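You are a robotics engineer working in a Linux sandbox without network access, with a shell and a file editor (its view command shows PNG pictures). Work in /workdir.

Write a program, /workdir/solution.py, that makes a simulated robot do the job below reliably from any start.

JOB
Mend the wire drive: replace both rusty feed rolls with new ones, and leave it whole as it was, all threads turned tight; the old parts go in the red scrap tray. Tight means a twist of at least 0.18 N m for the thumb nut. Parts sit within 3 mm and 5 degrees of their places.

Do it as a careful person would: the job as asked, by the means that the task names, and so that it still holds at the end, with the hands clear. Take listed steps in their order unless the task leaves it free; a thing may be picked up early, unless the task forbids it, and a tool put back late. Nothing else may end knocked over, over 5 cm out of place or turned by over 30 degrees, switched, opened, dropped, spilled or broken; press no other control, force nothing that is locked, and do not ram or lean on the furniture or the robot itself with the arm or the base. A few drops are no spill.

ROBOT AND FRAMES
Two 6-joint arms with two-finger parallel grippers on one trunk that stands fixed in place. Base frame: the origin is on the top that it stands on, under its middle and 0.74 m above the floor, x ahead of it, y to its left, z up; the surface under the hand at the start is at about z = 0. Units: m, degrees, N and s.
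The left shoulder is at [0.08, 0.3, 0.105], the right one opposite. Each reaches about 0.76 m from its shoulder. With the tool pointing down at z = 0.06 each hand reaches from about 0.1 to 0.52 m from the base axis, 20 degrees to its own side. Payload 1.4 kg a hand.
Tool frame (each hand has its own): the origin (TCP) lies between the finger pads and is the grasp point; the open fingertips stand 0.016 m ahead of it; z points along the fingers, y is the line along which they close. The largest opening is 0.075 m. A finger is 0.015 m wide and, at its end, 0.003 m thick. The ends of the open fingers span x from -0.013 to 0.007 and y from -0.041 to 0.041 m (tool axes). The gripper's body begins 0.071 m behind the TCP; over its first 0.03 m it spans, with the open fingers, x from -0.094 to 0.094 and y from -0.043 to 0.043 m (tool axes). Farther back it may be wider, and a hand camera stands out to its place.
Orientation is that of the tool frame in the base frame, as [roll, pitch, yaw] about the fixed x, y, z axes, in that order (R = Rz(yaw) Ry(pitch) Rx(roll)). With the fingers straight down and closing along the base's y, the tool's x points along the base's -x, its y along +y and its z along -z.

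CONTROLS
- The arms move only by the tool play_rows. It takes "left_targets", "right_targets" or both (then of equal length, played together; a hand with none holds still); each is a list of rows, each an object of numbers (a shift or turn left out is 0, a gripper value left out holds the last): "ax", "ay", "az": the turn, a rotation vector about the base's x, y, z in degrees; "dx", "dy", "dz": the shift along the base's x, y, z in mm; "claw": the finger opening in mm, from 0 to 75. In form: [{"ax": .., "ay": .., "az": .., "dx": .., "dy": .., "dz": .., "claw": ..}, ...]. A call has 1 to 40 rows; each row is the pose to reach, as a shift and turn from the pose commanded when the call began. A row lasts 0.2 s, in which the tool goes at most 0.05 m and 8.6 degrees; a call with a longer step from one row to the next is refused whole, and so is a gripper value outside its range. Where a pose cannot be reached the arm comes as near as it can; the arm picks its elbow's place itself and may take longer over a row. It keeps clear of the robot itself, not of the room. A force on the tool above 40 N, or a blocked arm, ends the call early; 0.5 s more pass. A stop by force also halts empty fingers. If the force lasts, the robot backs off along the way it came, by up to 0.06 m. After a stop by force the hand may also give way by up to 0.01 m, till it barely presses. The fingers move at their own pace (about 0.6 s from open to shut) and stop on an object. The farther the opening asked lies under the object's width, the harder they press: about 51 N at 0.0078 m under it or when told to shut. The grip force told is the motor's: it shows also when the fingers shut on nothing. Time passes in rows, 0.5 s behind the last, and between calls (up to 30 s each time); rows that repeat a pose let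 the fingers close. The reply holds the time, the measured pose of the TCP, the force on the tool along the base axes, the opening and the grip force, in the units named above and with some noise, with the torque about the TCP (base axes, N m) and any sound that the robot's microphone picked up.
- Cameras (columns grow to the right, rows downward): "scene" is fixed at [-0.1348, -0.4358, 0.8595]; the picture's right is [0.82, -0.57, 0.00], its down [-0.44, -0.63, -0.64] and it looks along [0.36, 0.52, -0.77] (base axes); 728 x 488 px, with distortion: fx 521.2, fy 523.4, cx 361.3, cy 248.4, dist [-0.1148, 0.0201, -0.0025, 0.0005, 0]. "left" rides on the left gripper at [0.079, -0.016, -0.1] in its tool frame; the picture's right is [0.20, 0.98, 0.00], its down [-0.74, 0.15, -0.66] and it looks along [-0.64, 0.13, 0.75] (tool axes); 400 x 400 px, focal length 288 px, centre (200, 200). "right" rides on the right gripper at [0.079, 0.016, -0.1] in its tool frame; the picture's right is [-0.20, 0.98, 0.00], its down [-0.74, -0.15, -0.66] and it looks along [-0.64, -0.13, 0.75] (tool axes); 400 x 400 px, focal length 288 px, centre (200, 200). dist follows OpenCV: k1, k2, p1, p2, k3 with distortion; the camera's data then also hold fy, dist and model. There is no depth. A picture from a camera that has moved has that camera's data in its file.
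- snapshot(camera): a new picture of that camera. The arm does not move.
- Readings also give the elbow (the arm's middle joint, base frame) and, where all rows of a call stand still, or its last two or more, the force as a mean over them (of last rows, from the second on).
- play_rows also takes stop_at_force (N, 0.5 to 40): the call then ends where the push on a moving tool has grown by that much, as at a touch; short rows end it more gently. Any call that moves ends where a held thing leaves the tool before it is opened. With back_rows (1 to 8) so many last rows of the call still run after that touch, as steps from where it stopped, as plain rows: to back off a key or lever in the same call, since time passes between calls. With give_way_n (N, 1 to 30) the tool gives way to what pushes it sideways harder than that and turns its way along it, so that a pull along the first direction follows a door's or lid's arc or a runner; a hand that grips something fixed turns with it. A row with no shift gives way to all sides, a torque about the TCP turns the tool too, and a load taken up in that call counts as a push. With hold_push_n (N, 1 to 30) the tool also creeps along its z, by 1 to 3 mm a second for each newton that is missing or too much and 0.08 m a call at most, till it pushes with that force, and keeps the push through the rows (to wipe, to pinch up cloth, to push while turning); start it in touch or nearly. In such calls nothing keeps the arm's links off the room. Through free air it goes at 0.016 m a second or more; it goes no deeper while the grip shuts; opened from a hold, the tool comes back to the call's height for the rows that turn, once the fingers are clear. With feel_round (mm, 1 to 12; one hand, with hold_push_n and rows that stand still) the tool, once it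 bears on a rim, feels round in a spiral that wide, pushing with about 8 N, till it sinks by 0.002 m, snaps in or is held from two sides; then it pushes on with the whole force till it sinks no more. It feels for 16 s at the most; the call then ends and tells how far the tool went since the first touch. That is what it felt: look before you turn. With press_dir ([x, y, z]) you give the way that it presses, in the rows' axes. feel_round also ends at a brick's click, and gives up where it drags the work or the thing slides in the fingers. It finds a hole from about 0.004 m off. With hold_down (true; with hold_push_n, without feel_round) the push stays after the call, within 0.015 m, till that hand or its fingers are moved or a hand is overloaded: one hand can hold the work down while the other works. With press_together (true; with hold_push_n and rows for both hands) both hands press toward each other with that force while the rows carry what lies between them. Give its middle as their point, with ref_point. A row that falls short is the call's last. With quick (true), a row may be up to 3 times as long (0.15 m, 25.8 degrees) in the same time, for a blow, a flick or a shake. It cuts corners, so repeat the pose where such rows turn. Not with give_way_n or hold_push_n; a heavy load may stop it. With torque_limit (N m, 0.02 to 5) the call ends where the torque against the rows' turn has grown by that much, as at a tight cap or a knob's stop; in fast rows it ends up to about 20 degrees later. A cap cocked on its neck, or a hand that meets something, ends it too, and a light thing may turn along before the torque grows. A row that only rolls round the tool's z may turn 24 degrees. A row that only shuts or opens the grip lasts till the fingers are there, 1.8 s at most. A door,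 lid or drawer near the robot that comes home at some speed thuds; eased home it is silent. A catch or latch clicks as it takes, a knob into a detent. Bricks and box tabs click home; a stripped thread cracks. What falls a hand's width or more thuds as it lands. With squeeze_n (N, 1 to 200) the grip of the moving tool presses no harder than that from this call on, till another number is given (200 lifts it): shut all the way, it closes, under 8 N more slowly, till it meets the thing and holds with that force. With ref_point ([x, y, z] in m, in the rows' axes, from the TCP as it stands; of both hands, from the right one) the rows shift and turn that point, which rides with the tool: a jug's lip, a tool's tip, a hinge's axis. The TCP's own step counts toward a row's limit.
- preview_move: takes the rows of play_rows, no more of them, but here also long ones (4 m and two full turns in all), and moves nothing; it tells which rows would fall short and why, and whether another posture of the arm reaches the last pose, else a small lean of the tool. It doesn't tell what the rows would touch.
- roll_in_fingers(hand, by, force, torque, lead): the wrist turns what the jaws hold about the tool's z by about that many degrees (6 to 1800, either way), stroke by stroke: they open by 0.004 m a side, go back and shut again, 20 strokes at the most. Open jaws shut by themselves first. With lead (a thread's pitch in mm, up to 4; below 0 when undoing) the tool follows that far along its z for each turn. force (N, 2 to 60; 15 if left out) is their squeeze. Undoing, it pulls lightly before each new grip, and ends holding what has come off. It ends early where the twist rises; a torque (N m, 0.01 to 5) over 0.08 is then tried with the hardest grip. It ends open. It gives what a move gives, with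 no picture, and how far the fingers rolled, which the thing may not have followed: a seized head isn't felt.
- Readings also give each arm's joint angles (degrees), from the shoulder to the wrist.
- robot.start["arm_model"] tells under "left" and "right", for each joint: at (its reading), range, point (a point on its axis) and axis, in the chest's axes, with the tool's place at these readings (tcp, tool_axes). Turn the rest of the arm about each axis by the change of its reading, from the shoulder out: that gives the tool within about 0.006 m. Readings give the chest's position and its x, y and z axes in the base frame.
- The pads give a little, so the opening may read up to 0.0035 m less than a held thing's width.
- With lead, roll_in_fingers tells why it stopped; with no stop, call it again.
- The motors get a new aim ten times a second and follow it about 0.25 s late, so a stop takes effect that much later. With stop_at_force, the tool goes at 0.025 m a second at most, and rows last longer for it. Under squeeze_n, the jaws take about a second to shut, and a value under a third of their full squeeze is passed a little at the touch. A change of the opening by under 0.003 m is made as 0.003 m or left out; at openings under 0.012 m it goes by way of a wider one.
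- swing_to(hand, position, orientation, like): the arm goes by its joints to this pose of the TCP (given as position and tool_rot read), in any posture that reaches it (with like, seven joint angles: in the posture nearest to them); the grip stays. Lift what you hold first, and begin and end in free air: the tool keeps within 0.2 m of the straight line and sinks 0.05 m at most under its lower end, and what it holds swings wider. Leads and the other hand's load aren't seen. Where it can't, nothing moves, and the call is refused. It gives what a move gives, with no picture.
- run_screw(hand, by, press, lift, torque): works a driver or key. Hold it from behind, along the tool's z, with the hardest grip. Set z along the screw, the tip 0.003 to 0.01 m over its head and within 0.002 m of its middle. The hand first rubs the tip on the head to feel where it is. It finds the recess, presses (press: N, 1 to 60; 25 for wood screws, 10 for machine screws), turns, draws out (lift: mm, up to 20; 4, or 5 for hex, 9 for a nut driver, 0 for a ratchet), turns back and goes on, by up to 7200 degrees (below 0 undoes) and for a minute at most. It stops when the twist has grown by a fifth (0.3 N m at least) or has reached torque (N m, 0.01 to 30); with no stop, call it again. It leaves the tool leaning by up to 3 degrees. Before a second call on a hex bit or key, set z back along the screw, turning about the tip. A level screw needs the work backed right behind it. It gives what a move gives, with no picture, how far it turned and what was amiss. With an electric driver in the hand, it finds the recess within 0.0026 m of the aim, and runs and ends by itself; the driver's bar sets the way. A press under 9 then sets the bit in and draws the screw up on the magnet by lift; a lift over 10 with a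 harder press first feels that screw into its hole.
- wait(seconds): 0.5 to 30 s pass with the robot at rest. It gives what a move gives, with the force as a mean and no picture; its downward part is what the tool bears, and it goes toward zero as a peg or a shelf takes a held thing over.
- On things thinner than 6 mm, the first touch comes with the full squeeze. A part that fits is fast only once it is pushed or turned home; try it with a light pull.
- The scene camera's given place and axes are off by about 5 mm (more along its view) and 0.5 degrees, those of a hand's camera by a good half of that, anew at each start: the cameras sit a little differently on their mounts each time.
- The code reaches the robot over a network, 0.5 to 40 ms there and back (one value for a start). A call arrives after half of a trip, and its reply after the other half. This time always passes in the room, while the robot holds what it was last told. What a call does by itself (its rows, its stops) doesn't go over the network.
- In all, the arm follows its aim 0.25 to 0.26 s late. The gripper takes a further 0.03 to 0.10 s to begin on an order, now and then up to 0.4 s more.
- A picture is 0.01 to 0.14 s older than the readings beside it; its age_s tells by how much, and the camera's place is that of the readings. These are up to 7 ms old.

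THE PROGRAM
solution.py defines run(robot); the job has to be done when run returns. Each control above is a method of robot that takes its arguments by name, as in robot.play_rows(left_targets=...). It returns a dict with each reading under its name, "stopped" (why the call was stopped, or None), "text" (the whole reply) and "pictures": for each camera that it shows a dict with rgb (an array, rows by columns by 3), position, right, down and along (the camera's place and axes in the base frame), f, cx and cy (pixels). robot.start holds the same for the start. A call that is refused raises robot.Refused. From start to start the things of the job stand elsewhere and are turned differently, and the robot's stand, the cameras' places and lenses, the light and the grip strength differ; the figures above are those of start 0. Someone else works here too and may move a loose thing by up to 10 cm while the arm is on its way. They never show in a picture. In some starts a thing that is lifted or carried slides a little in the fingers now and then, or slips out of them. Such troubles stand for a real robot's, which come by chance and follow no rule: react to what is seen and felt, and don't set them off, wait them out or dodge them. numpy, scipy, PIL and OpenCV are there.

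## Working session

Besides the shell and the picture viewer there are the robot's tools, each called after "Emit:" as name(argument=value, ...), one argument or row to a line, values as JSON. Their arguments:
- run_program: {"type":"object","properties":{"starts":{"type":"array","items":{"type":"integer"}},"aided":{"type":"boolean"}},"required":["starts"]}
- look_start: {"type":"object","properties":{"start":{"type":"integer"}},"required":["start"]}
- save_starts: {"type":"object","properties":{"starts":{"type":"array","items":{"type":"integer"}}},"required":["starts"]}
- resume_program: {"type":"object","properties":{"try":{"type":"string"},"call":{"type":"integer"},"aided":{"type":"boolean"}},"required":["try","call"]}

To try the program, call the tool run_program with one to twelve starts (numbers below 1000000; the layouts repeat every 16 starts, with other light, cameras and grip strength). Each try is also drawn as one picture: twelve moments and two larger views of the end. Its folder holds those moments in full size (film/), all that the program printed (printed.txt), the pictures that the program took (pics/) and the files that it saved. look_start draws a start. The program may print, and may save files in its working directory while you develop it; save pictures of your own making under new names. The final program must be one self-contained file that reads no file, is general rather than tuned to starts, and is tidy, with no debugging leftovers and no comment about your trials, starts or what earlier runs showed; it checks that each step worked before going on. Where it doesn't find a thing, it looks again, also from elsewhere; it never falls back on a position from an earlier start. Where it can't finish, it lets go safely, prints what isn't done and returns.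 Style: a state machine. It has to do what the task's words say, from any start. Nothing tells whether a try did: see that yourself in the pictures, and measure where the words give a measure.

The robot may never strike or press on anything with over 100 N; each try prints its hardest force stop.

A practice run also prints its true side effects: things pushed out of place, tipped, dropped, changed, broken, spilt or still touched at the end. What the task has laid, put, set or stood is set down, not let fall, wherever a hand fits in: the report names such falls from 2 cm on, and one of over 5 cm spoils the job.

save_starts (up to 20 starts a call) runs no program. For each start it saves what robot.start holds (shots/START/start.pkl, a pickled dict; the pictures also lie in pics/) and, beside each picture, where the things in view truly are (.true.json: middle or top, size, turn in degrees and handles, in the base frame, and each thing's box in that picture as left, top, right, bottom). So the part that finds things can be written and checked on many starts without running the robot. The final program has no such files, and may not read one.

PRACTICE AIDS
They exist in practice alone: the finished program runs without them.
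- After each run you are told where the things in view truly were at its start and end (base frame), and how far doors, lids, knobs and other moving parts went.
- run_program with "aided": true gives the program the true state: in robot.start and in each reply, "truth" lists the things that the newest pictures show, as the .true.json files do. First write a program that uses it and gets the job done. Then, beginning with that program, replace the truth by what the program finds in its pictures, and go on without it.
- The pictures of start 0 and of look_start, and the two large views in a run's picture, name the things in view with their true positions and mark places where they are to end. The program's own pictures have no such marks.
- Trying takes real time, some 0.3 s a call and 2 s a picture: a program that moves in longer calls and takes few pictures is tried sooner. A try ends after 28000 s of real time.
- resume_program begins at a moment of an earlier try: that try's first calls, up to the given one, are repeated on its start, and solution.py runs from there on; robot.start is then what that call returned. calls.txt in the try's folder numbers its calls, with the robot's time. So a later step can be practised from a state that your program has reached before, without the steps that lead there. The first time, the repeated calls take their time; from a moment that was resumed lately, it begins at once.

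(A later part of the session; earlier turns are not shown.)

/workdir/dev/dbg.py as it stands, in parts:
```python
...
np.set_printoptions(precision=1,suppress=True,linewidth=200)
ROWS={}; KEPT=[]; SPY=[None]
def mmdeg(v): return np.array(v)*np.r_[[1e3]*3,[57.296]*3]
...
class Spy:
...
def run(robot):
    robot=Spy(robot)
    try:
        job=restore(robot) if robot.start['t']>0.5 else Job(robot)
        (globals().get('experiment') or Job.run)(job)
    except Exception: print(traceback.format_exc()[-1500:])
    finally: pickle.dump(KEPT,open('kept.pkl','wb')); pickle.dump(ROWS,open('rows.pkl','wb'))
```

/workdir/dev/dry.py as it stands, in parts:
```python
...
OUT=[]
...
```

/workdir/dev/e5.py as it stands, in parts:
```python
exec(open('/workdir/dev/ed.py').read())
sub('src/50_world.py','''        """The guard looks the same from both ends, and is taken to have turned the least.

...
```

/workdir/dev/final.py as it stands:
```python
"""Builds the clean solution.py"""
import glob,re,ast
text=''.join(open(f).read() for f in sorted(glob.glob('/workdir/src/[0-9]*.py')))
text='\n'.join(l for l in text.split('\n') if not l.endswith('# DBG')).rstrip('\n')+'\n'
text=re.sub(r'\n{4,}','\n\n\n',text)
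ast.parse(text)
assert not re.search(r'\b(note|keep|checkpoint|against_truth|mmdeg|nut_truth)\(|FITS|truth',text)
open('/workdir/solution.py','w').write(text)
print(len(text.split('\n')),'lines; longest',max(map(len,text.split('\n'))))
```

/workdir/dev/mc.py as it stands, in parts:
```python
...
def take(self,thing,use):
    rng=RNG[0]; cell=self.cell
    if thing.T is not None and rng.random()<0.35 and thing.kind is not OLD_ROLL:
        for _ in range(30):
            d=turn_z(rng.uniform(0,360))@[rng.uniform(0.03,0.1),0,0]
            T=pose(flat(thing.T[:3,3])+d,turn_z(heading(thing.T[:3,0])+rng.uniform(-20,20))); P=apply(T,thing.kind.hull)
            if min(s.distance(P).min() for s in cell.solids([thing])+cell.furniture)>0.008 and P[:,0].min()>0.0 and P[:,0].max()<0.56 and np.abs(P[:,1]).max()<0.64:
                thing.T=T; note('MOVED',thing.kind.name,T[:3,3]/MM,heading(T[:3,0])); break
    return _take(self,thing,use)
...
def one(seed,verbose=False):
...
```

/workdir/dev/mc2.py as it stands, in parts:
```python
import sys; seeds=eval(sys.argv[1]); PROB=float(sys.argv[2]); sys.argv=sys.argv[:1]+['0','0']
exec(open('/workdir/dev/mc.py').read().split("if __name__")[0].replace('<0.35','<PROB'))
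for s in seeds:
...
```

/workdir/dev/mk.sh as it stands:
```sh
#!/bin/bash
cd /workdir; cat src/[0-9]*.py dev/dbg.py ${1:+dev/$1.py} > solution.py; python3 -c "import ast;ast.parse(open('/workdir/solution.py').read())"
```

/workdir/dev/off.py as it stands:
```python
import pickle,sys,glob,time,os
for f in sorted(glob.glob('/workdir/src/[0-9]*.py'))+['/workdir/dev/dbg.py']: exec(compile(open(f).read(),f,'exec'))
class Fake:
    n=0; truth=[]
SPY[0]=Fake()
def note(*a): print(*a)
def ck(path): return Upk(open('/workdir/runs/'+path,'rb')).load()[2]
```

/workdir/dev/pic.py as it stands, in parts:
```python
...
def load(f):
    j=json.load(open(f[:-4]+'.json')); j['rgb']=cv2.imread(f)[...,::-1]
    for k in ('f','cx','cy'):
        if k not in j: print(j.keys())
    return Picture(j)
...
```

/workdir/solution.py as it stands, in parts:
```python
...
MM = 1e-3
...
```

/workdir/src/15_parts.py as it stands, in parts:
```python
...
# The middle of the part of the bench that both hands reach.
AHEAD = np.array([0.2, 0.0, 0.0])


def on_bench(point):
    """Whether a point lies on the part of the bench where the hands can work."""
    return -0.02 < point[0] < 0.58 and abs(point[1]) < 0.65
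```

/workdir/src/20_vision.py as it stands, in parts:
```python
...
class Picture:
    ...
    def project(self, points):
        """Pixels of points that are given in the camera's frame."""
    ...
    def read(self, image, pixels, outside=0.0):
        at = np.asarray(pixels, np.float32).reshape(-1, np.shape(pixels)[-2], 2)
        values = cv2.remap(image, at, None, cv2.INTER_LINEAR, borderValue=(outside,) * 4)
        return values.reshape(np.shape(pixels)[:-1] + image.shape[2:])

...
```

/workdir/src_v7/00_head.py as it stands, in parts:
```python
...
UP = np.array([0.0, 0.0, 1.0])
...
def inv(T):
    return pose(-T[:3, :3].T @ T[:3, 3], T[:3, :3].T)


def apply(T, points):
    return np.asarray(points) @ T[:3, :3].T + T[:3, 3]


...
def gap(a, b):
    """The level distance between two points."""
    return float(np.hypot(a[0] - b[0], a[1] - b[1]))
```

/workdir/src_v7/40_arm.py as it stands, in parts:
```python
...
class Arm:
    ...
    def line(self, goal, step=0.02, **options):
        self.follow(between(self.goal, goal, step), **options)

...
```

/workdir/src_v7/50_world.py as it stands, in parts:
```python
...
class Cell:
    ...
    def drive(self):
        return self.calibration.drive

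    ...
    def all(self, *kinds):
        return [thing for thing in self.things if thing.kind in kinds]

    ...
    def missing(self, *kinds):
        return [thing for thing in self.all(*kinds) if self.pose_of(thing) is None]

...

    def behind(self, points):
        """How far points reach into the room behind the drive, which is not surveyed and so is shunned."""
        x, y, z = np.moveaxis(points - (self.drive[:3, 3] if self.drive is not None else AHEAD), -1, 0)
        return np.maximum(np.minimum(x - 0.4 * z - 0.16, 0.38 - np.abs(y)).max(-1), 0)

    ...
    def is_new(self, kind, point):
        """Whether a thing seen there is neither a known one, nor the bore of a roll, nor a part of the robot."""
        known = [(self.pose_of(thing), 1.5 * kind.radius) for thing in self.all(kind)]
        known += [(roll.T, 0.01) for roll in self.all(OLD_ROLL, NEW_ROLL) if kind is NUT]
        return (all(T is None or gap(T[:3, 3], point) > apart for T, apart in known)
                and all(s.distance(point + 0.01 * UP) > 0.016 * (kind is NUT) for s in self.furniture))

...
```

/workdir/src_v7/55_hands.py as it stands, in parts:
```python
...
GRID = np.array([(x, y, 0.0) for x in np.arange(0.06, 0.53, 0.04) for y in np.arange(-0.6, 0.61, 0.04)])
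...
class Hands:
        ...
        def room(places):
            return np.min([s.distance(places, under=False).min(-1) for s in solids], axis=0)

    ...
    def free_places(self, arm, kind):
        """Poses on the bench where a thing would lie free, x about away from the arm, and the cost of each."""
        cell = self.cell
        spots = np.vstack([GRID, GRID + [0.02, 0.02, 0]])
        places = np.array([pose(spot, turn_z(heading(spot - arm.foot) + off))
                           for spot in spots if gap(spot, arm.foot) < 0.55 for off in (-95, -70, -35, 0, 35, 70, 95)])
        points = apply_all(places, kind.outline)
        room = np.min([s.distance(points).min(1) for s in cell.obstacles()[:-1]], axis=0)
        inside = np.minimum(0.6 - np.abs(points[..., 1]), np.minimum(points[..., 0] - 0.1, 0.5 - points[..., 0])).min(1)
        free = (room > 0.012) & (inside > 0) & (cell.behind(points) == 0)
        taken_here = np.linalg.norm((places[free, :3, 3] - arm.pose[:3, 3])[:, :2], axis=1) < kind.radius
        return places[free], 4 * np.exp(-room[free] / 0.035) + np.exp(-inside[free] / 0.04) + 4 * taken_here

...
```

View /workdir/runs/061_start345/film.png

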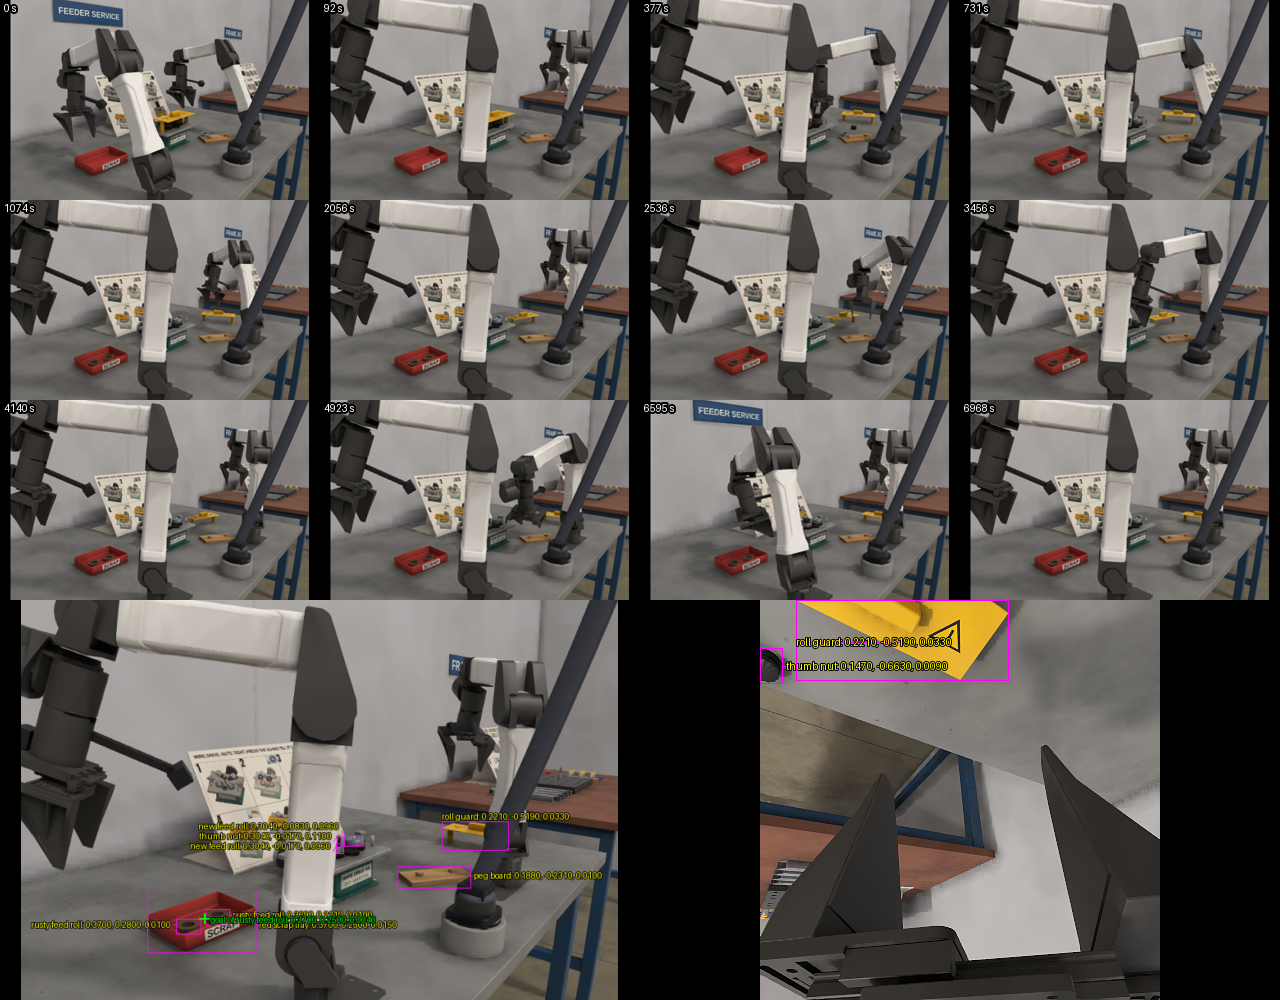

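```bash
cd /workdir; cat src/25_fallen.py
```

```text
# ---------------------------------------------------------------------------
# Things that have fallen, and may lie any way up
# ---------------------------------------------------------------------------

class Sight:
    """The pixels of a picture that have a kind's colour and belong to none of the known solids."""

    def __init__(self, picture, camera, kind, known):
        self.picture, self.camera, self.kind, self.known = picture, camera, kind, known
        pixels = np.stack(np.meshgrid(*(np.arange(0, n, 2) for n in picture.size)), -1)
        self.rays = unit(picture.rays(pixels)) @ camera[:3, :3].T
        self.depth, index, _ = cast(known + [BENCH], camera[:3, 3], self.rays)
        alike = np.isin(index, [i for i, s in enumerate(known) if s.material == kind.colour])
        self.counts = picture.free[::2, ::2] & ~ndimage.binary_dilation(alike.reshape(pixels.shape[:2]))
        self.shown = (picture.share(kind.colour)[::2, ::2] > 0.5) & self.counts

    def blobs(self):
        """The middles of the nearby patches that are about as large as the thing.

        A new roll on edge shows no more than slivers of its blue faces.
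        """
        kind = self.kind
        whole = ndimage.binary_opening(ndimage.binary_closing(self.shown, iterations=2))
        labels, count = ndimage.label(ndimage.binary_dilation(self.shown, iterations=9) if kind is NEW_ROLL
                                      else ndimage.binary_dilation(whole))
        for label in range(1, count + 1):
            on = ((labels == label) & self.shown).ravel()
            ray = unit(self.rays[on].sum(0))
            if ray[2] < -0.3:
                depth = np.percentile(self.depth[on], 30) + kind.top / 2 / ray[2]
                area = on.sum() * (2 * depth / self.picture.focal[0] / kind.radius) ** 2
                if depth < 0.45 and kind.patch[0] < area < kind.patch[1]:
                    yield self.camera[:3, 3] + depth * ray

    def overlap(self, poses, point):
        """For each pose near the point: the areas of the meet and of the union of its outline and the patch."""
        kind, eye = self.kind, self.camera[:3, 3]
        aside = np.linalg.norm(np.cross(self.rays, point - eye), axis=1)
        near = np.flatnonzero(self.counts.ravel() & (aside < 1.3 * kind.radius + 0.012))
        near = np.random.default_rng(0).permutation(near)[:600]
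        origins = np.einsum("ni,nij->nj", eye - poses[:, :3, 3], poses[:, :3, :3])
        depth, index, _ = cast(kind.solids, np.repeat(origins, len(near), 0),
                               (self.rays[near] @ poses[:, :3, :3]).reshape(-1, 3))
        coloured = np.array([s.material == kind.colour for s in kind.solids] + [False])[index]
        drawn = np.where(coloured, depth, np.inf).reshape(len(poses), -1) < self.depth[near] + 8 * MM
        shown = self.shown.ravel()[near]
        return np.array([(drawn & shown).sum(1), (drawn | shown).sum(1) + 1])

    def nut_marks(self, T):
        """How plainly the groove round a nut at T and the hole under it show (below 0 if they are not there)."""
        picture, eye = self.picture, self.camera[:3, 3]
        radial = turn(np.outer(np.radians(range(0, 360, 10)), UP))[:, 0]
        bright, total = picture.look[..., 0].copy(), 0.0
        for mark, normal, besides in ((14.2 * radial + 8.3 * UP, radial, (3 * UP, -3 * UP)),
                                      (1.0 * radial, -UP, (6 * radial, 9 * radial))):
            points = apply(T, mark * MM)
            facing = (unit(eye - points) * (normal @ T[:3, :3].T)).sum(1)
            pixels = [picture.project(apply(inv(self.camera) @ T, (mark + d) * MM)) for d in (0, *besides)]
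            seen = (facing > 0.2) & picture.shows(pixels[0]) & (cast(self.known, eye, points - eye)[0] > 0.97)
            darker = (np.minimum(*(picture.read(bright, p) for p in pixels[1:]))
                      - picture.read(cv2.erode(bright, np.ones((2, 2))), pixels[0] + 0.5))
            total += np.mean(seen * (np.clip(darker / 0.25, 0, 1) - 0.4))
        return total


def match_outlines(sights, kind, point):
    """The pose near a point whose outline best matches the patches of all sights, by a random search."""
    random = np.random.default_rng(0)
    size = 0.005 + 0.1 * kind.radius

    def poses(middles, axes):
        T = np.tile(np.eye(4), (len(middles), 1, 1))
        T[:, :3, :3], T[:, :3, 3] = axes, middles - axes @ kind.middle
        return T

    def score(middles, axes):
        meet, union = sum(sight.overlap(poses(middles, axes), point) for sight in sights)
        return meet / union

    middles, axes = point + random.normal(0, size, (600, 3)), Rotation.random(600, 0).as_matrix()
    best = np.argsort(-score(middles, axes))
    for step, kept in zip(np.geomspace(1, 0.1, 16), [24] * 6 + [12] * 4 + [6] * 6):
        moves = random.normal(0, step, (240, 6)) * random.random((240, 1))
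        moves[:kept] = 0
        parents = np.resize(best[:kept], 240)
        middles, axes = middles[parents] + size * moves[:, :3], turn(0.5 * moves[:, 3:]) @ axes[parents]
        scores = score(middles, axes)
        best = scores.reshape(-1, kept).argmax(0) * kept + np.arange(kept)
        best = best[np.argsort(-scores[best])]
    return poses(middles, axes)[best[0]]


def recognise(sights, kind, point, studs):
    """The pose of a thing near a point, or None if the sights don't show one there.

    A nut's outline tells little, so each way that it could lie is tried against its marks.
    The guard's plate looks alike from both sides, so it is tried either way up.
    """
    guesses = [match_outlines(sights, kind, point)]
    point = apply(guesses[0], kind.middle)
    if kind is GUARD:
        guesses.append(guesses[0] @ pose(2 * kind.top * UP, turn([0, np.pi, 0])))
    elif kind is NUT:
        ways = [(90, yaw) for yaw in range(0, 180, 15)] + [(45, yaw) for yaw in range(0, 360, 45)]
        if min(gap(point, stud) for stud in studs) < 6 * MM:
            ways = []
        guesses = [pose(point, turn_z(yaw) @ turn([0, np.radians(tilt), 0])) @ pose(-kind.middle)
                   for tilt, yaw in [(0, 0)] + ways]
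    options = []
    for guess in guesses:
        cov = spread(5, 3 if kind is NUT else 6, pose(kind.middle))
        fits = [fit_among(s.picture, s.camera, kind.solids, guess, cov, s.known) for s in sights]
        poses = [s.camera @ fit.T for s, fit in zip(sights, fits)]
        meet, union = sum(s.overlap(T[None], point) for s, T in zip(sights, poses))[:, 0]
        counts = np.array([fit.count for fit in fits]) + 1e-6
        score = meet / union + np.average([fit.agreement for fit in fits], weights=counts)
        score += 20 * min(0.0, apply(poses[counts.argmax()], kind.hull)[:, 2].min() + 0.015)
        for flip in (np.eye(4), pose(2 * kind.middle, turn([np.pi, 0, 0])))[:1 if kind is GUARD else 2]:
            T = poses[counts.argmax()] @ flip
            if kind is NUT:
                marks = np.mean([s.nut_marks(seen @ flip) for s, seen in zip(sights, poses)])
                options.append((score + 1.5 * marks - 0.1 * (20 < tilt_of(guess) < 70), meet / union, T))
            else:
                options.append((score + 0.01 * T[2, 2], meet / union, T))
    score, overlap, T = max(options, key=lambda option: option[0])
    note("recognise", kind.name, " | ".join("%.2f %.2f t%.0f h%.0f" % (o[0], o[1], tilt_of(o[2]), heading(o[2][:3, 2])) for o in sorted(options, key=lambda o: -o[0])[:3]), against_truth(None, kind, T))  # DBG
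    least = 0.72 if kind is NEW_ROLL else 1.0
    return T if score > 1.15 * least and overlap > 0.48 * least else None
```

```bash
cd /workdir; cat > dev/t46.py <<'E'
import sys; sys.argv=sys.argv[:1]
exec(open('/workdir/dev/pic.py').read().split("if __name__=='__main__'")[0])
ims=[]
for d in ['059_start330','059_start320','059_start329','059_start328','059_start322','059_start327']:
    pic=load('/workdir/runs/%s/pics/000_scene.png'%d)
    y,x=np.meshgrid(np.arange(1.0,-1.0,-0.003),np.arange(0.9,-0.3,-0.003))
    P=apply(inv(pic.given),np.stack([x,y,0*x],-1)); im=pic.read(pic.rgb,pic.project(P))[...,::-1].astype(np.uint8).copy(); im[(P[...,2]<0.05)|(np.hypot(P[...,0],P[...,1])>1.1*P[...,2])]=0
    for yy in (-0.8,-0.7,-0.6,0.6,0.7,0.8): cv2.line(im,(int((1-yy)/.003),0),(int((1-yy)/.003),400),(0,255,0),1)
    for xx in (-0.1,0,0.6): cv2.line(im,(0,int((0.9-xx)/.003)),(700,int((0.9-xx)/.003)),(0,255,255),1)
    ims.append(im)
cv2.imwrite('/workdir/dev/m.png',np.vstack([np.hstack(ims[i:i+2]) for i in range(0,len(ims),2)]))
E
python3 dev/t46.py; grep -n "on_bench\|GRID" src/*.py
```

```text
src/15_parts.py:95:def on_bench(point):
src/20_vision.py:320:                and on_bench(middle)):
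src/55_hands.py:5:GRID = np.array([(x, y, 0.0) for x in np.arange(0.06, 0.53, 0.04) for y in np.arange(-0.6, 0.61, 0.04)])
src/55_hands.py:86:        unseen = np.array(sorted(GRID + height * UP, key=lambda point: gap(point, near)))
src/55_hands.py:129:                if (len(cell.missing(kind)) == count and on_bench(point) and cell.is_new(kind, point)
src/55_hands.py:323:            if thing.seat is None and room(points + way / 3) > min(room(points), 0.0) and on_bench(middle + 1.5 * way):
src/55_hands.py:439:        spots = np.vstack([GRID, GRID + [0.02, 0.02, 0]])
```

View /workdir/dev/m.png

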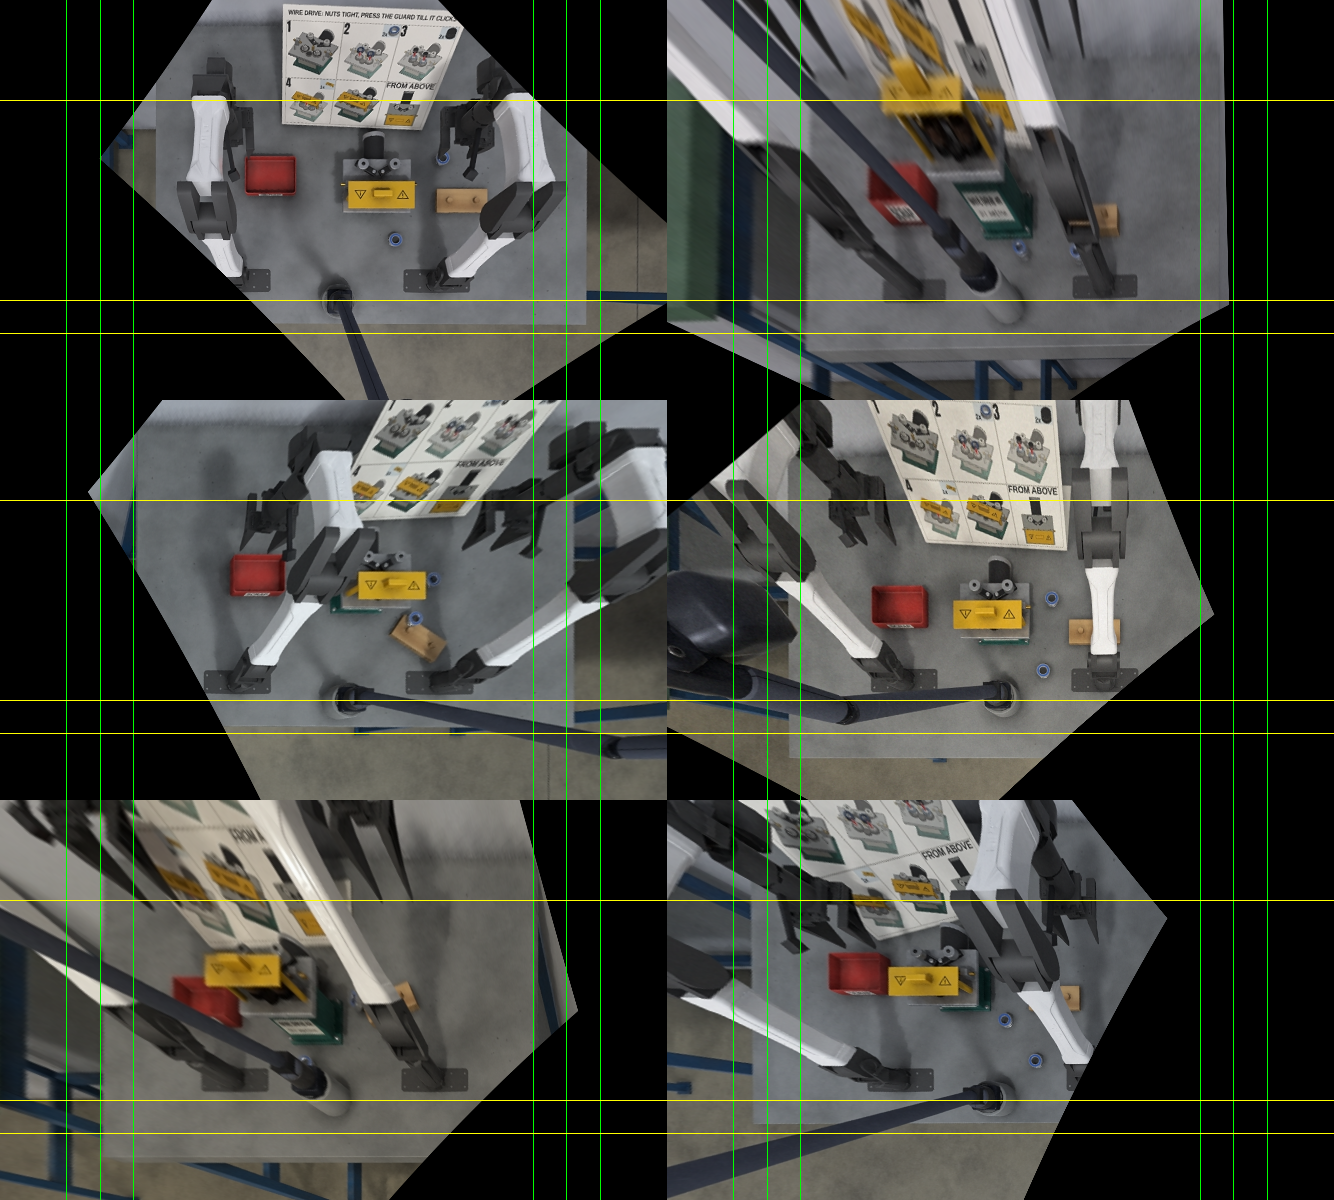

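```bash
cd /workdir; python3 - <<'E'
def sub(p,a,b):
    s=open(p).read(); assert s.count(a)==1,(p,a,s.count(a)); open(p,'w').write(s.replace(a,b))
sub('src/15_parts.py','''AHEAD = np.array([0.2, 0.0, 0.0])


def on_bench(point):
    """Whether a point lies on the part of the bench where the hands can work."""
    return -0.02 < point[0] < 0.58 and abs(point[1]) < 0.65
''','''AHEAD = np.array([0.2, 0.0, 0.0])
# How far the bench goes to either side of the drive, and how far somebody else may move a loose thing.
HALF_BENCH, MOVED_BY = 0.645, 0.1


def in_reach(point):
    return -0.02 < point[0] < 0.58 and abs(point[1]) < 0.76
''')
sub('src/20_vision.py','and on_bench(middle)):','and in_reach(middle)):')
sub('src/50_world.py','''    def behind(self, points):
        """How far points reach into the room behind the drive, which is not surveyed and so is shunned."""
        x, y, z = np.moveaxis(points - (self.drive[:3, 3] if self.drive is not None else AHEAD), -1, 0)
''','''    def from_drive(self, points):
        return np.moveaxis(points - (self.drive[:3, 3] if self.drive is not None else AHEAD), -1, 0)

    def from_ends(self, points):
        """How far points lie inward of the bench's ends."""
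        return HALF_BENCH - np.abs(self.from_drive(points)[1])

    def on_bench(self, point):
        return in_reach(point) and self.from_ends(point) > -0.015

    def behind(self, points):
        """How far points reach into the room behind the drive, which is not surveyed and so is shunned."""
        x, y, z = self.from_drive(points)
''')
sub('src/50_world.py','''        """Whether a thing seen there is neither a known one, nor the bore of a roll, nor a part of the robot."""
''','''        """Whether a thing seen there is on the bench, and is no known one, no roll's bore and no part of the robot."""
''')
sub('src/50_world.py','''        return (all(T is None or gap(T[:3, 3], point) > apart for T, apart in known)
''','''        return (self.on_bench(point) and all(T is None or gap(T[:3, 3], point) > apart for T, apart in known)
''')
sub('src/55_hands.py','np.arange(-0.6, 0.61, 0.04)','np.arange(-0.72, 0.73, 0.04)')
sub('src/55_hands.py','''        unseen = np.array(sorted(GRID + height * UP, key=lambda point: gap(point, near)))
''','''        unseen = np.array(sorted(GRID[cell.from_ends(GRID) > 0] + height * UP, key=lambda point: gap(point, near)))
''')
sub('src/55_hands.py','''                if (len(cell.missing(kind)) == count and on_bench(point) and cell.is_new(kind, point)
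''','''                if (len(cell.missing(kind)) == count and cell.is_new(kind, point)
''')
sub('src/55_hands.py','''            if thing.seat is None and room(points + way / 3) > min(room(points), 0.0) and on_bench(middle + 1.5 * way):
''','''            if (thing.seat is None and room(points + way / 3) > min(room(points), 0.0)
                    and cell.on_bench(middle + 2 * way)):
''')
sub('src/55_hands.py','''        """Poses on the bench where a thing would lie free, x about away from the arm, and the cost of each."""
''','''        """Poses where a thing would lie free, x about away from the arm, and the cost of each.

        They lie so far inward that a thing that is moved from there is still on the bench and in reach.
        """
''')
sub('src/55_hands.py','''        inside = np.minimum(0.6 - np.abs(points[..., 1]), np.minimum(points[..., 0] - 0.1, 0.5 - points[..., 0])).min(1)
''','''        x, y, _ = np.moveaxis(points, -1, 0)
        inside = np.min([x - 0.1, 0.49 - x, 0.6 - np.abs(y), cell.from_ends(points) - MOVED_BY], axis=0).min(1)
''')
E
grep -n "on_bench" src/*.py dev/dry.py dev/mc.py
sed -i "s/np.abs(P\[:,1\]).max()<0.64/cell.from_ends(P).min()>0.005/" dev/mc.py; grep -n "from_ends" dev/mc.py | cut -c1-60; cat dev/dry.py | head -60
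```

```text
src/50_world.py:104:    def on_bench(self, point):
src/50_world.py:254:        return (self.on_bench(point) and all(T is None or gap(T[:3, 3], point) > apart for T, apart in known)
src/55_hands.py:324:                    and cell.on_bench(middle + 2 * way)):
28:            if min(s.distance(P).min() for s in cell.soli
"""Dry run of the planning over the layouts with a perfect robot and perfect sight."""
exec(open('/workdir/dev/off.py').read())
import json
def things(l):
    out={}
    for s in range(l,56,16):
      for f in glob.glob(f'/workdir/shots/{s}/pics/*.true.json'):
        for t in [t for t in json.load(open(f))['things'] if 'centre' in t]: out[(t['name'],tuple(np.round(t['centre'],2)))]=t
    return list(out.values())
class Rb: start=pickle.load(open('/workdir/shots/0/start.pkl','rb'))
OUT=[]
def note(*a):
    if a[0] in ('park','grip for','stroke','TROUBLE','press with'): OUT.append(' '.join(('%.1f'%x if isinstance(x,float) else str(x)) for x in a))
def checkpoint(job): pass
ROWS=[0]
def play(self,postures,claw=None,**k):
    self.wanted=self.joints=np.asarray(postures)[-1]-self.offsets; self.aim=self.reading=self.drawn.forward(self.joints[None])[0][0]; ROWS[0]+=len(postures)+2.5
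    if claw is not None: self.width=claw
    self.reply={self.side+'_contact_force':0}; self.heard.add('snap')
Arm.play=play
def look(self,arm):
    arm.sees_drive=True
    for t in self.things: t.in_view=True
Cell.look=look
def close_on(self,arm,thing): arm.width=arm.span
Hands.close_on=close_on
def lower(self,arm,depth,*a,**k):
    T=self.cell.pose_of(arm.held); z=min([s[2,3] for s in arm.held.kind.seats]) if T[2,3]>0.07 else 0.004*(gap(T[:3,3],self.cell.all(TRAY)[0].T[:3,3])<0.05)
    arm.shift((z-T[2,3])*UP); return True
Hands.lower=lower
Hands.comes_off=lambda self,arm: arm.held is None
def tighten(self,nut): nut.fast=True; nut.rise=0
Fitter.tighten=tighten
def put_on(self,arm,seat):
    self.line_up(arm,seat); t=arm.held; self.lower(arm,0); self.let_go(arm,seat); t.fast=t.kind is not GUARD
Fitter.put_on=put_on
Arm.grips=property(lambda s:True)
Rb.Refused=KeyError
def world(l,rng=None):
    T=things(l); job=Job(Rb); cell=job.cell
    g=lambda n:[t for t in T if t['name']==n]
    cell.calibration.drive=pose(flat(g('roll guard')[0]['centre']))
    for k,n in ((TRAY,'red scrap tray'),(BOARD,'peg board')): t=g(n)[0]; cell.all(k)[0].T=pose(flat(t['centre']),turn_z(t['yaw']+90))
    B=cell.all(BOARD)[0].T
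    for th,t in zip(cell.all(NEW_ROLL),g('new feed roll')):
        R=np.eye(3)
        if t['tilt']>5:
            p=apply(inv(B),t['centre']); d=np.array([np.sign(p[0]),0,0]) if abs(p[0])-0.035>abs(p[1])-0.075 else np.array([0,np.sign(p[1]),0]); R=turn(np.cross(UP,B[:3,:3]@d)*np.radians(t['tilt']))
        th.T=pose(np.array(t['centre'])-R@[0,0,0.006],R)
    for a in cell.arms:
        if rng: a.calibrate(np.radians(rng.normal(size=6)*[1,2,2,3,2.5,2.5]),rng.normal(size=3)*[0.012,0.008,0.004])
        a.play([a.solve([job.hands.rest_pose(a)],a.chain.home)[0][0]])
    job.state=job.next_step(); return job
```

```bash
cd /workdir; export OMP_NUM_THREADS=1 OPENBLAS_NUM_THREADS=1; python3 dev/final.py; cp solution.py /tmp/cand.py; cp dev/solution_clean_059.py solution.py; cat > dev/mc3.py <<'E'
import sys; seeds=eval(sys.argv[1]); sys.argv=sys.argv[:1]+['0','0']
exec(open('/workdir/dev/mc.py').read().split("if __name__")[0])
for s in seeds:
    j=one(s); print('     drive y %.0f'%(j.cell.drive[1,3]/MM),' | '.join(' '.join(o.replace('.',' ').split()[1:])[:32] for o in OUT if o.startswith('park')),flush=True)
E
(timeout 520 python3 dev/mc3.py "range(200,216)" > /tmp/a.txt 2>&1 &) ; timeout 520 python3 dev/mc3.py "range(216,232)" > /tmp/b.txt 2>&1; sleep 15; cat /tmp/a.txt /tmp/b.txt | cut -c1-190
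```

```text
2530 lines; longest 120
200 ok 21s drags 0 parks 3 {}
     drive y 0 guard [240 500 0 ] 84 1 tilt 0 | thumb nut [400 420 0 ] 56 0 tilt | thumb nut [ 300 -440 0 ] -27 8 t
201 ok 18s drags 0 parks 3 {}
     drive y -50 guard [ 280 -460 0 ] -73 9 tilt  | thumb nut [ 280 -340 0 ] 20 5 ti | thumb nut [160 -60 0 ] 101 0 til
202 ok 20s drags 0 parks 3 {}
     drive y -100 guard [ 240 -540 0 ] -90 5 tilt  | thumb nut [160 -20 0 ] 73 8 tilt | thumb nut [ 420 -480 0 ] -62 2 t
203 ok 18s drags 0 parks 3 {}
     drive y 100 guard [260 560 0 ] 89 6 tilt 0 | thumb nut [320 260 0 ] 87 3 tilt | thumb nut [120 500 0 ] 111 6 til
204 ok 16s drags 0 parks 3 {}
     drive y -100 guard [ 240 -540 0 ] -92 3 tilt  | thumb nut [160 -20 0 ] 73 8 tilt | thumb nut [200 60 0 ] 71 3 tilt 
205 ok 21s drags 0 parks 3 {}
     drive y -100 guard [ 240 -540 0 ] -89 2 tilt  | thumb nut [160 -60 0 ] 105 2 til | thumb nut [ 300 -440 0 ] 4 7 til
206 ok 22s drags 0 parks 3 {}
     drive y 0 guard [ 360 -460 0 ] -64 9 tilt  | thumb nut [220 440 0 ] 41 6 tilt | thumb nut [ 180 -520 0 ] -67 0 t
207 ok 24s drags 0 parks 3 {}
     drive y 0 guard [ 280 -460 0 ] -104 4 tilt | thumb nut [220 480 0 ] 45 7 tilt | thumb nut [160 -20 0 ] 102 8 til
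208 ok 34s drags 1 parks 3 {}
     drive y 0 guard [240 500 0 ] 86 2 tilt 0 | thumb nut [400 460 0 ] -7 4 tilt | thumb nut [ 280 -460 0 ] -36 7 t
209 ok 20s drags 0 parks 3 {}
     drive y -50 guard [ 400 -500 0 ] -30 0 tilt  | thumb nut [ 160 -540 0 ] -65 0 t | thumb nut [160 -60 0 ] 99 2 tilt
210 ok 23s drags 0 parks 3 {}
     drive y 50 guard [240 540 0 ] 87 0 tilt 0 | thumb nut [420 480 0 ] 25 2 tilt | thumb nut [240 220 0 ] 7 8 tilt 
211 ok 23s drags 0 parks 3 {}
     drive y 0 guard [ 260 -480 0 ] -76 9 tilt  | thumb nut [260 480 0 ] 42 1 tilt | thumb nut [160 -20 0 ] 105 1 til
212 ok 22s drags 0 parks 3 {}
     drive y 50 guard [240 540 0 ] 91 6 tilt 0 | thumb nut [400 500 0 ] 67 2 tilt | thumb nut [320 220 0 ] 16 8 tilt
213 ok 19s drags 0 parks 3 {}
     drive y -100 guard [ 240 -540 0 ] -84 6 tilt  | thumb nut [160 -60 0 ] 100 2 til | thumb nut [ 300 -280 0 ] -28 3 t
214 ok 23s drags 0 parks 3 {}
     drive y -100 guard [ 240 -540 0 ] -92 9 tilt  | thumb nut [160 -20 0 ] 72 3 tilt | thumb nut [200 100 0 ] 72 1 tilt
215 ok 22s drags 0 parks 3 {}
     drive y 100 guard [220 480 0 ] -20 3 tilt 0 | thumb nut [160 60 0 ] -101 5 til | thumb nut [260 280 0 ] 31 9 tilt
216 ok 21s drags 0 parks 3 {}
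     drive y 0 guard [360 460 0 ] 61 6 tilt 0 | thumb nut [160 500 0 ] 63 6 tilt | thumb nut [ 320 -420 0 ] -24 7 t
217 ok 18s drags 0 parks 3 {}
     drive y -50 guard [ 280 -460 0 ] -69 7 tilt  | thumb nut [ 280 -340 0 ] 24 7 ti | thumb nut [160 -60 0 ] 99 1 tilt
218 ok 21s drags 0 parks 3 {}
     drive y -100 guard [ 240 -540 0 ] -88 8 tilt  | thumb nut [160 -20 0 ] 70 4 tilt | thumb nut [200 60 0 ] 68 8 tilt 
219 ok 18s drags 0 parks 3 {}
     drive y 100 guard [220 560 0 ] 91 4 tilt 0 | thumb nut [380 520 0 ] 68 1 tilt | thumb nut [260 280 0 ] -7 1 tilt
220 ok 16s drags 0 parks 3 {}
     drive y -100 guard [ 240 -540 0 ] -90 6 tilt  | thumb nut [140 -80 0 ] 75 4 tilt | thumb nut [160 20 0 ] 76 4 tilt 
221 ok 20s drags 0 parks 3 {}
     drive y -100 guard [ 240 -540 0 ] -88 6 tilt  | thumb nut [160 -60 0 ] 103 6 til | thumb nut [ 240 -420 0 ] 1 1 til
222 ok 22s drags 0 parks 3 {}
     drive y 0 guard [ 220 -480 0 ] -83 3 tilt  | thumb nut [140 40 0 ] 72 8 tilt  | thumb nut [ 400 -420 0 ] -21 5 t
223 ok 25s drags 0 parks 3 {}
     drive y 0 guard [280 460 0 ] 105 8 tilt 0 | thumb nut [160 60 0 ] -103 0 til | thumb nut [ 280 -460 0 ] -33 6 t
224 ok 37s drags 1 parks 3 {}
     drive y 0 guard [ 320 -460 0 ] -69 8 tilt  | thumb nut [220 480 0 ] 49 1 tilt | thumb nut [ 140 -520 0 ] -73 4 t
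225 ok 21s drags 0 parks 3 {}
     drive y -50 guard [ 400 -500 0 ] -29 6 tilt  | thumb nut [ 160 -540 0 ] -65 5 t | thumb nut [160 -60 0 ] 100 9 til
226 ok 22s drags 0 parks 3 {}
     drive y 50 guard [240 540 0 ] 86 0 tilt 0 | thumb nut [400 460 0 ] 58 9 tilt | thumb nut [240 220 0 ] 10 9 tilt
227 ok 22s drags 0 parks 3 {}
     drive y 0 guard [ 260 -480 0 ] -77 1 tilt  | thumb nut [260 480 0 ] 41 3 tilt | thumb nut [160 -20 0 ] 102 1 til
228 ok 23s drags 0 parks 3 {}
     drive y 50 guard [240 540 0 ] 88 8 tilt 0 | thumb nut [280 220 0 ] 17 8 tilt | thumb nut [200 420 0 ] 7 3 tilt 
229 ok 20s drags 0 parks 3 {}
     drive y -100 guard [ 220 -520 0 ] -91 7 tilt  | thumb nut [160 -20 0 ] 69 6 tilt | thumb nut [ 300 -280 0 ] -34 9 t
230 ok 23s drags 0 parks 3 {}
     drive y -100 guard [ 220 -560 0 ] -89 7 tilt  | thumb nut [160 -20 0 ] 102 1 til | thumb nut [ 180 -440 0 ] -8 8 ti
231 ok 20s drags 0 parks 3 {}
     drive y 100 guard [220 480 0 ] -21 9 tilt 0 | thumb nut [160 60 0 ] -102 3 til | thumb nut [260 280 0 ] 29 1 tilt
```

```bash
cd /workdir; sed -n 26,80p dev/dbg.py; ls runs/061_start345/ck_* | head -20
```

```text
    def _c(s,name,**k):
        r=getattr(s.r,name)(**k); s.n+=1
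        if name!='snapshot':
            s.last=r
            for side in ('left','right'):
                if side+'_targets' in k:
                    rows=k[side+'_targets']
                    with open('moves.txt','a') as f: f.write('#%d %s %d rows to %s | p %s j %s w %.1f F %s M %s\n'%(s.n,side[0],len(rows),np.array(list(rows[-1].values())),np.array(r[side+'_position'])*1e3,np.delete(r[side+'_joint angles'],2),r[side+'_width']*1e3,r[side+'_contact_force'],r[side+'_torque']))
                    ROWS[s.n]=rows
            ex=[l for l in r['text'].split('\n') if l and not l.startswith(('left_','right_','chest','t:','truth')) and 'joints allow' not in l]
            ex=[e for e in ex if not e.startswith('stops so far')]
            if ex: note('TXT',[e[:200] for e in ex])
        if 'truth' in r: s.truth=r['truth']
        return r
    def play_rows(s,**k): return s._c('play_rows',**k)
    def snapshot(s,**k): return s._c('snapshot',**k)
    def wait(s,**k): return s._c('wait',**k)
KINDS={k.name:k for k in (GUARD,OLD_ROLL,NEW_ROLL,NUT,TRAY,BOARD)}
class Pk(pickle.Pickler):
    def persistent_id(s,o):
        if isinstance(o,Kind): return ('kind',o.name)
        if isinstance(o,Spy): return ('spy',)
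        if isinstance(o,State): return ('state',o.name)
        if isinstance(o,type) and globals().get(o.__name__) is o: return ('class',o.__name__)
class Upk(pickle.Unpickler):
    def persistent_load(s,p): return {'kind':lambda:KINDS[p[1]],'spy':lambda:SPY[0],'state':lambda:State[p[1]],'class':lambda:globals()[p[1]]}[p[0]]()
def checkpoint(job):
    note('STATE',job.state.name,'t=%.0f'%SPY[0].last['t'],'cpu=%.0f'%time.process_time())
    for a in job.cell.arms: a.reply={k:v for k,v in a.reply.items() if k!='pictures'}
    with open('ck_%d.pkl'%SPY[0].n,'wb') as f: Pk(f).dump((SPY[0].last['t'],SPY[0].n,job))
def restore(robot):
    best=None
    for f in glob.glob('/workdir/runs/*/ck_*.pkl'):
        try: t,n,job=Upk(open(f,'rb')).load()
        except Exception as e: continue
        a=job.hands.working or job.cell.arms[0]
        d=np.abs(np.array(a.reply[a.side+'_position'])-robot.start[a.side+'_position']).max()+abs(t-robot.start['t'])*1e-4
        if best is None or d<best[0]: best=(d,f,n,job)
    print('restored',best[:3]); robot.n=best[2]
    return best[3]
def run(robot):
    robot=Spy(robot)
    try:
        job=restore(robot) if robot.start['t']>0.5 else Job(robot)
        (globals().get('experiment') or Job.run)(job)
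    except Exception: print(traceback.format_exc()[-1500:])
    finally: pickle.dump(KEPT,open('kept.pkl','wb')); pickle.dump(ROWS,open('rows.pkl','wb'))
runs/061_start345/ck_0.pkl
runs/061_start345/ck_1030.pkl
runs/061_start345/ck_1034.pkl
runs/061_start345/ck_1038.pkl
runs/061_start345/ck_1432.pkl
runs/061_start345/ck_1504.pkl
runs/061_start345/ck_155.pkl
runs/061_start345/ck_1869.pkl
runs/061_start345/ck_1873.pkl
runs/061_start345/ck_20.pkl
runs/061_start345/ck_2246.pkl
runs/061_start345/ck_2251.pkl
runs/061_start345/ck_24.pkl
runs/061_start345/ck_244.pkl
runs/061_start345/ck_275.pkl
runs/061_start345/ck_28.pkl
runs/061_start345/ck_301.pkl
runs/061_start345/ck_343.pkl
runs/061_start345/ck_377.pkl
runs/061_start345/ck_412.pkl
```

```bash
cd /workdir; python3 - <<'E'
p='dev/dbg.py'; s=open(p).read()
s=s.replace("""        r=getattr(s.r,name)(**k); s.n+=1
""","""        if time.time()-T0>720: raise SystemError('debug time cap')
        r=getattr(s.r,name)(**k); s.n+=1
""").replace("ROWS={}; KEPT=[]; SPY=[None]","ROWS={}; KEPT=[]; SPY=[None]; T0=time.time()")
s=s.replace("""def run(robot):
    robot=Spy(robot)
""","""def run(robot):
    global T0; T0=time.time()
    robot=Spy(robot)
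""").replace("glob.glob('/workdir/runs/*/ck_*.pkl')","glob.glob('/workdir/runs/06*/ck_*.pkl')")
open(p,'w').write(s)
E
dev/mk.sh
```

```text
(no output)
```

Emit:
resume_program(
  try="061_start345",
  call=482,
  aided=true,
)

```text
start 345: the program ran to its end; ended at 1057 s after 189 calls; force stops 0; side effects: none; picture: runs/062_start345/film.png
truly, at the start (base frame, m): new feed roll middle [0.363, -0.272, 0.006], turned 119.0 degrees; new feed roll middle [0.242, -0.208, 0.018], turned 42.0 degrees; thumb nut middle [0.304, -0.017, 0.111], turned -90.0 degrees; roll guard middle [0.288, -0.05, 0.111], turned -90.0 degrees; rusty feed roll middle [0.304, -0.017, 0.096], turned -90.0 degrees; rusty feed roll middle [0.304, -0.083, 0.096], turned -90.0 degrees; scrap top [0.37, 0.25, 0.004], turned -90.0 degrees; red scrap tray middle [0.37, 0.25, 0.015], turned -90.0 degrees; peg board middle [0.189, -0.23, 0.01], turned -124.0 degrees; leaflet middle [0.642, -0.156, 0.133], turned -87.0 degrees
truly, at the end (base frame, m): new feed roll middle [0.304, -0.017, 0.096], turned -172.0 degrees; new feed roll middle [0.304, -0.083, 0.096], turned -7.0 degrees; roll guard middle [0.288, -0.05, 0.111], turned -90.0 degrees; rusty feed roll middle [0.369, 0.221, 0.01], turned 30.0 degrees; rusty feed roll middle [0.37, 0.28, 0.01], turned 40.0 degrees; scrap top [0.37, 0.25, 0.004], turned -90.0 degrees; red scrap tray middle [0.37, 0.25, 0.015], turned -90.0 degrees; peg board middle [0.188, -0.231, 0.01], turned -124.0 degrees
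restored (np.float64(0.0002999999999999947), '/workdir/runs/061_start345/ck_482.pkl', 482)
done: rusty rolls in the tray, 2 of 2
done: new rolls on their shafts, 2 of 2
done: thumb nuts tight, 2 of 2
done: guard clicked home, 1 of 1
```

```bash
cd /workdir; sed -i 's/return -0.02 < point\[0\] < 0.58 and abs(point\[1\]) < 0.76/return -0.05 < point[0] < 0.58 and abs(point[1]) < 0.76/' src/15_parts.py; python3 dev/final.py; cp solution.py dev/solution_clean_063.py; rm -rf src_v8; cp -r src src_v8; diff dev/solution_clean_059.py solution.py; python3 -m pyflakes solution.py 2>&1 | head
```

```text
2530 lines; longest 120
267a268
>     floor, label = box(0, 0, 104, 144, 0, 4, RED, 0.01), box(-55, 0, 0.4, 72, 2, 22, STEEL)
269c270
<     return walls + [box(0, s * 73.5, 110, 3, 0, 30, RED) for s in (1, -1)] + [box(0, 0, 104, 144, 0, 4, RED, 0.01)]
---
>     return walls + [box(0, s * 73.5, 110, 3, 0, 30, RED) for s in (1, -1)] + [floor, label]
317a319,320
> # How far the bench goes to either side of the drive, and how far somebody else may move a loose thing.
> HALF_BENCH, MOVED_BY = 0.645, 0.1
320,322c323,324
< def on_bench(point):
<     """Whether a point lies on the part of the bench where the hands can work."""
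<     return -0.02 < point[0] < 0.58 and abs(point[1]) < 0.65
---
> def in_reach(point):
>     return -0.05 < point[0] < 0.58 and abs(point[1]) < 0.76
643,644c645,647
<                 and on_bench(middle)):
<             found.append((area, pose([*middle, height - kind.top], turn_z(angle + 90 * (sides[0] > sides[1])))))
---
>                 and in_reach(middle)):
>             yaw = wrap(angle + 90 * (sides[0] > sides[1]), 180)
>             found.append((area, pose([*middle, height - kind.top], turn_z(yaw))))
1388a1392,1401
>     def from_drive(self, points):
>         return np.moveaxis(points - (self.drive[:3, 3] if self.drive is not None else AHEAD), -1, 0)
> 
>     def from_ends(self, points):
>         """How far points lie inward of the bench's ends."""
>         return HALF_BENCH - np.abs(self.from_drive(points)[1])
> 
>     def on_bench(self, point):
>         return in_reach(point) and self.from_ends(point) > -0.015
> 
1391c1404
<         x, y, z = np.moveaxis(points - (self.drive[:3, 3] if self.drive is not None else AHEAD), -1, 0)
---
>         x, y, z = self.from_drive(points)
1525c1538
<         """Whether a thing seen there is neither a known one, nor the bore of a roll, nor a part of the robot."""
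---
>         """Whether a thing seen there is on the bench, and is no known one, no roll's bore and no part of the robot."""
1528c1541
<         return (all(T is None or gap(T[:3, 3], point) > apart for T, apart in known)
---
>         return (self.on_bench(point) and all(T is None or gap(T[:3, 3], point) > apart for T, apart in known)
1562c1575
< GRID = np.array([(x, y, 0.0) for x in np.arange(0.06, 0.53, 0.04) for y in np.arange(-0.6, 0.61, 0.04)])
---
> GRID = np.array([(x, y, 0.0) for x in np.arange(0.06, 0.53, 0.04) for y in np.arange(-0.72, 0.73, 0.04)])
1643c1656
<         unseen = np.array(sorted(GRID + height * UP, key=lambda point: gap(point, near)))
---
>         unseen = np.array(sorted(GRID[cell.from_ends(GRID) > 0] + height * UP, key=lambda point: gap(point, near)))
1685c1698
<                 if (len(cell.missing(kind)) == count and on_bench(point) and cell.is_new(kind, point)
---
>                 if (len(cell.missing(kind)) == count and cell.is_new(kind, point)
1872c1885,1886
<             if thing.seat is None and room(points + way / 3) > min(room(points), 0.0) and on_bench(middle + 1.5 * way):
---
>             if (thing.seat is None and room(points + way / 3) > min(room(points), 0.0)
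>                     and cell.on_bench(middle + 2 * way)):
1983c1997,2000
<         """Poses on the bench where a thing would lie free, x about away from the arm, and the cost of each."""
---
>         """Poses where a thing would lie free, x about away from the arm, and the cost of each.
> 
>         They lie so far inward that a thing that is moved from there is still on the bench and in reach.
>         """
1990c2007,2008
<         inside = np.minimum(0.6 - np.abs(points[..., 1]), np.minimum(points[..., 0] - 0.1, 0.5 - points[..., 0])).min(1)
---
>         x, y, _ = np.moveaxis(points, -1, 0)
>         inside = np.min([x - 0.1, 0.49 - x, 0.6 - np.abs(y), cell.from_ends(points) - MOVED_BY], axis=0).min(1)
2249a2268
>     FIND_BOARD = enum.auto()
2364a2384,2389
>         return State.FIND_BOARD
> 
>     def find_board(self):
>         """The job does not need the peg board, but nothing is to be set on it or knocked against it."""
>         for board in self.cell.missing(BOARD):
>             self.hands.find(board)
python3.13: No module named pyflakes
```

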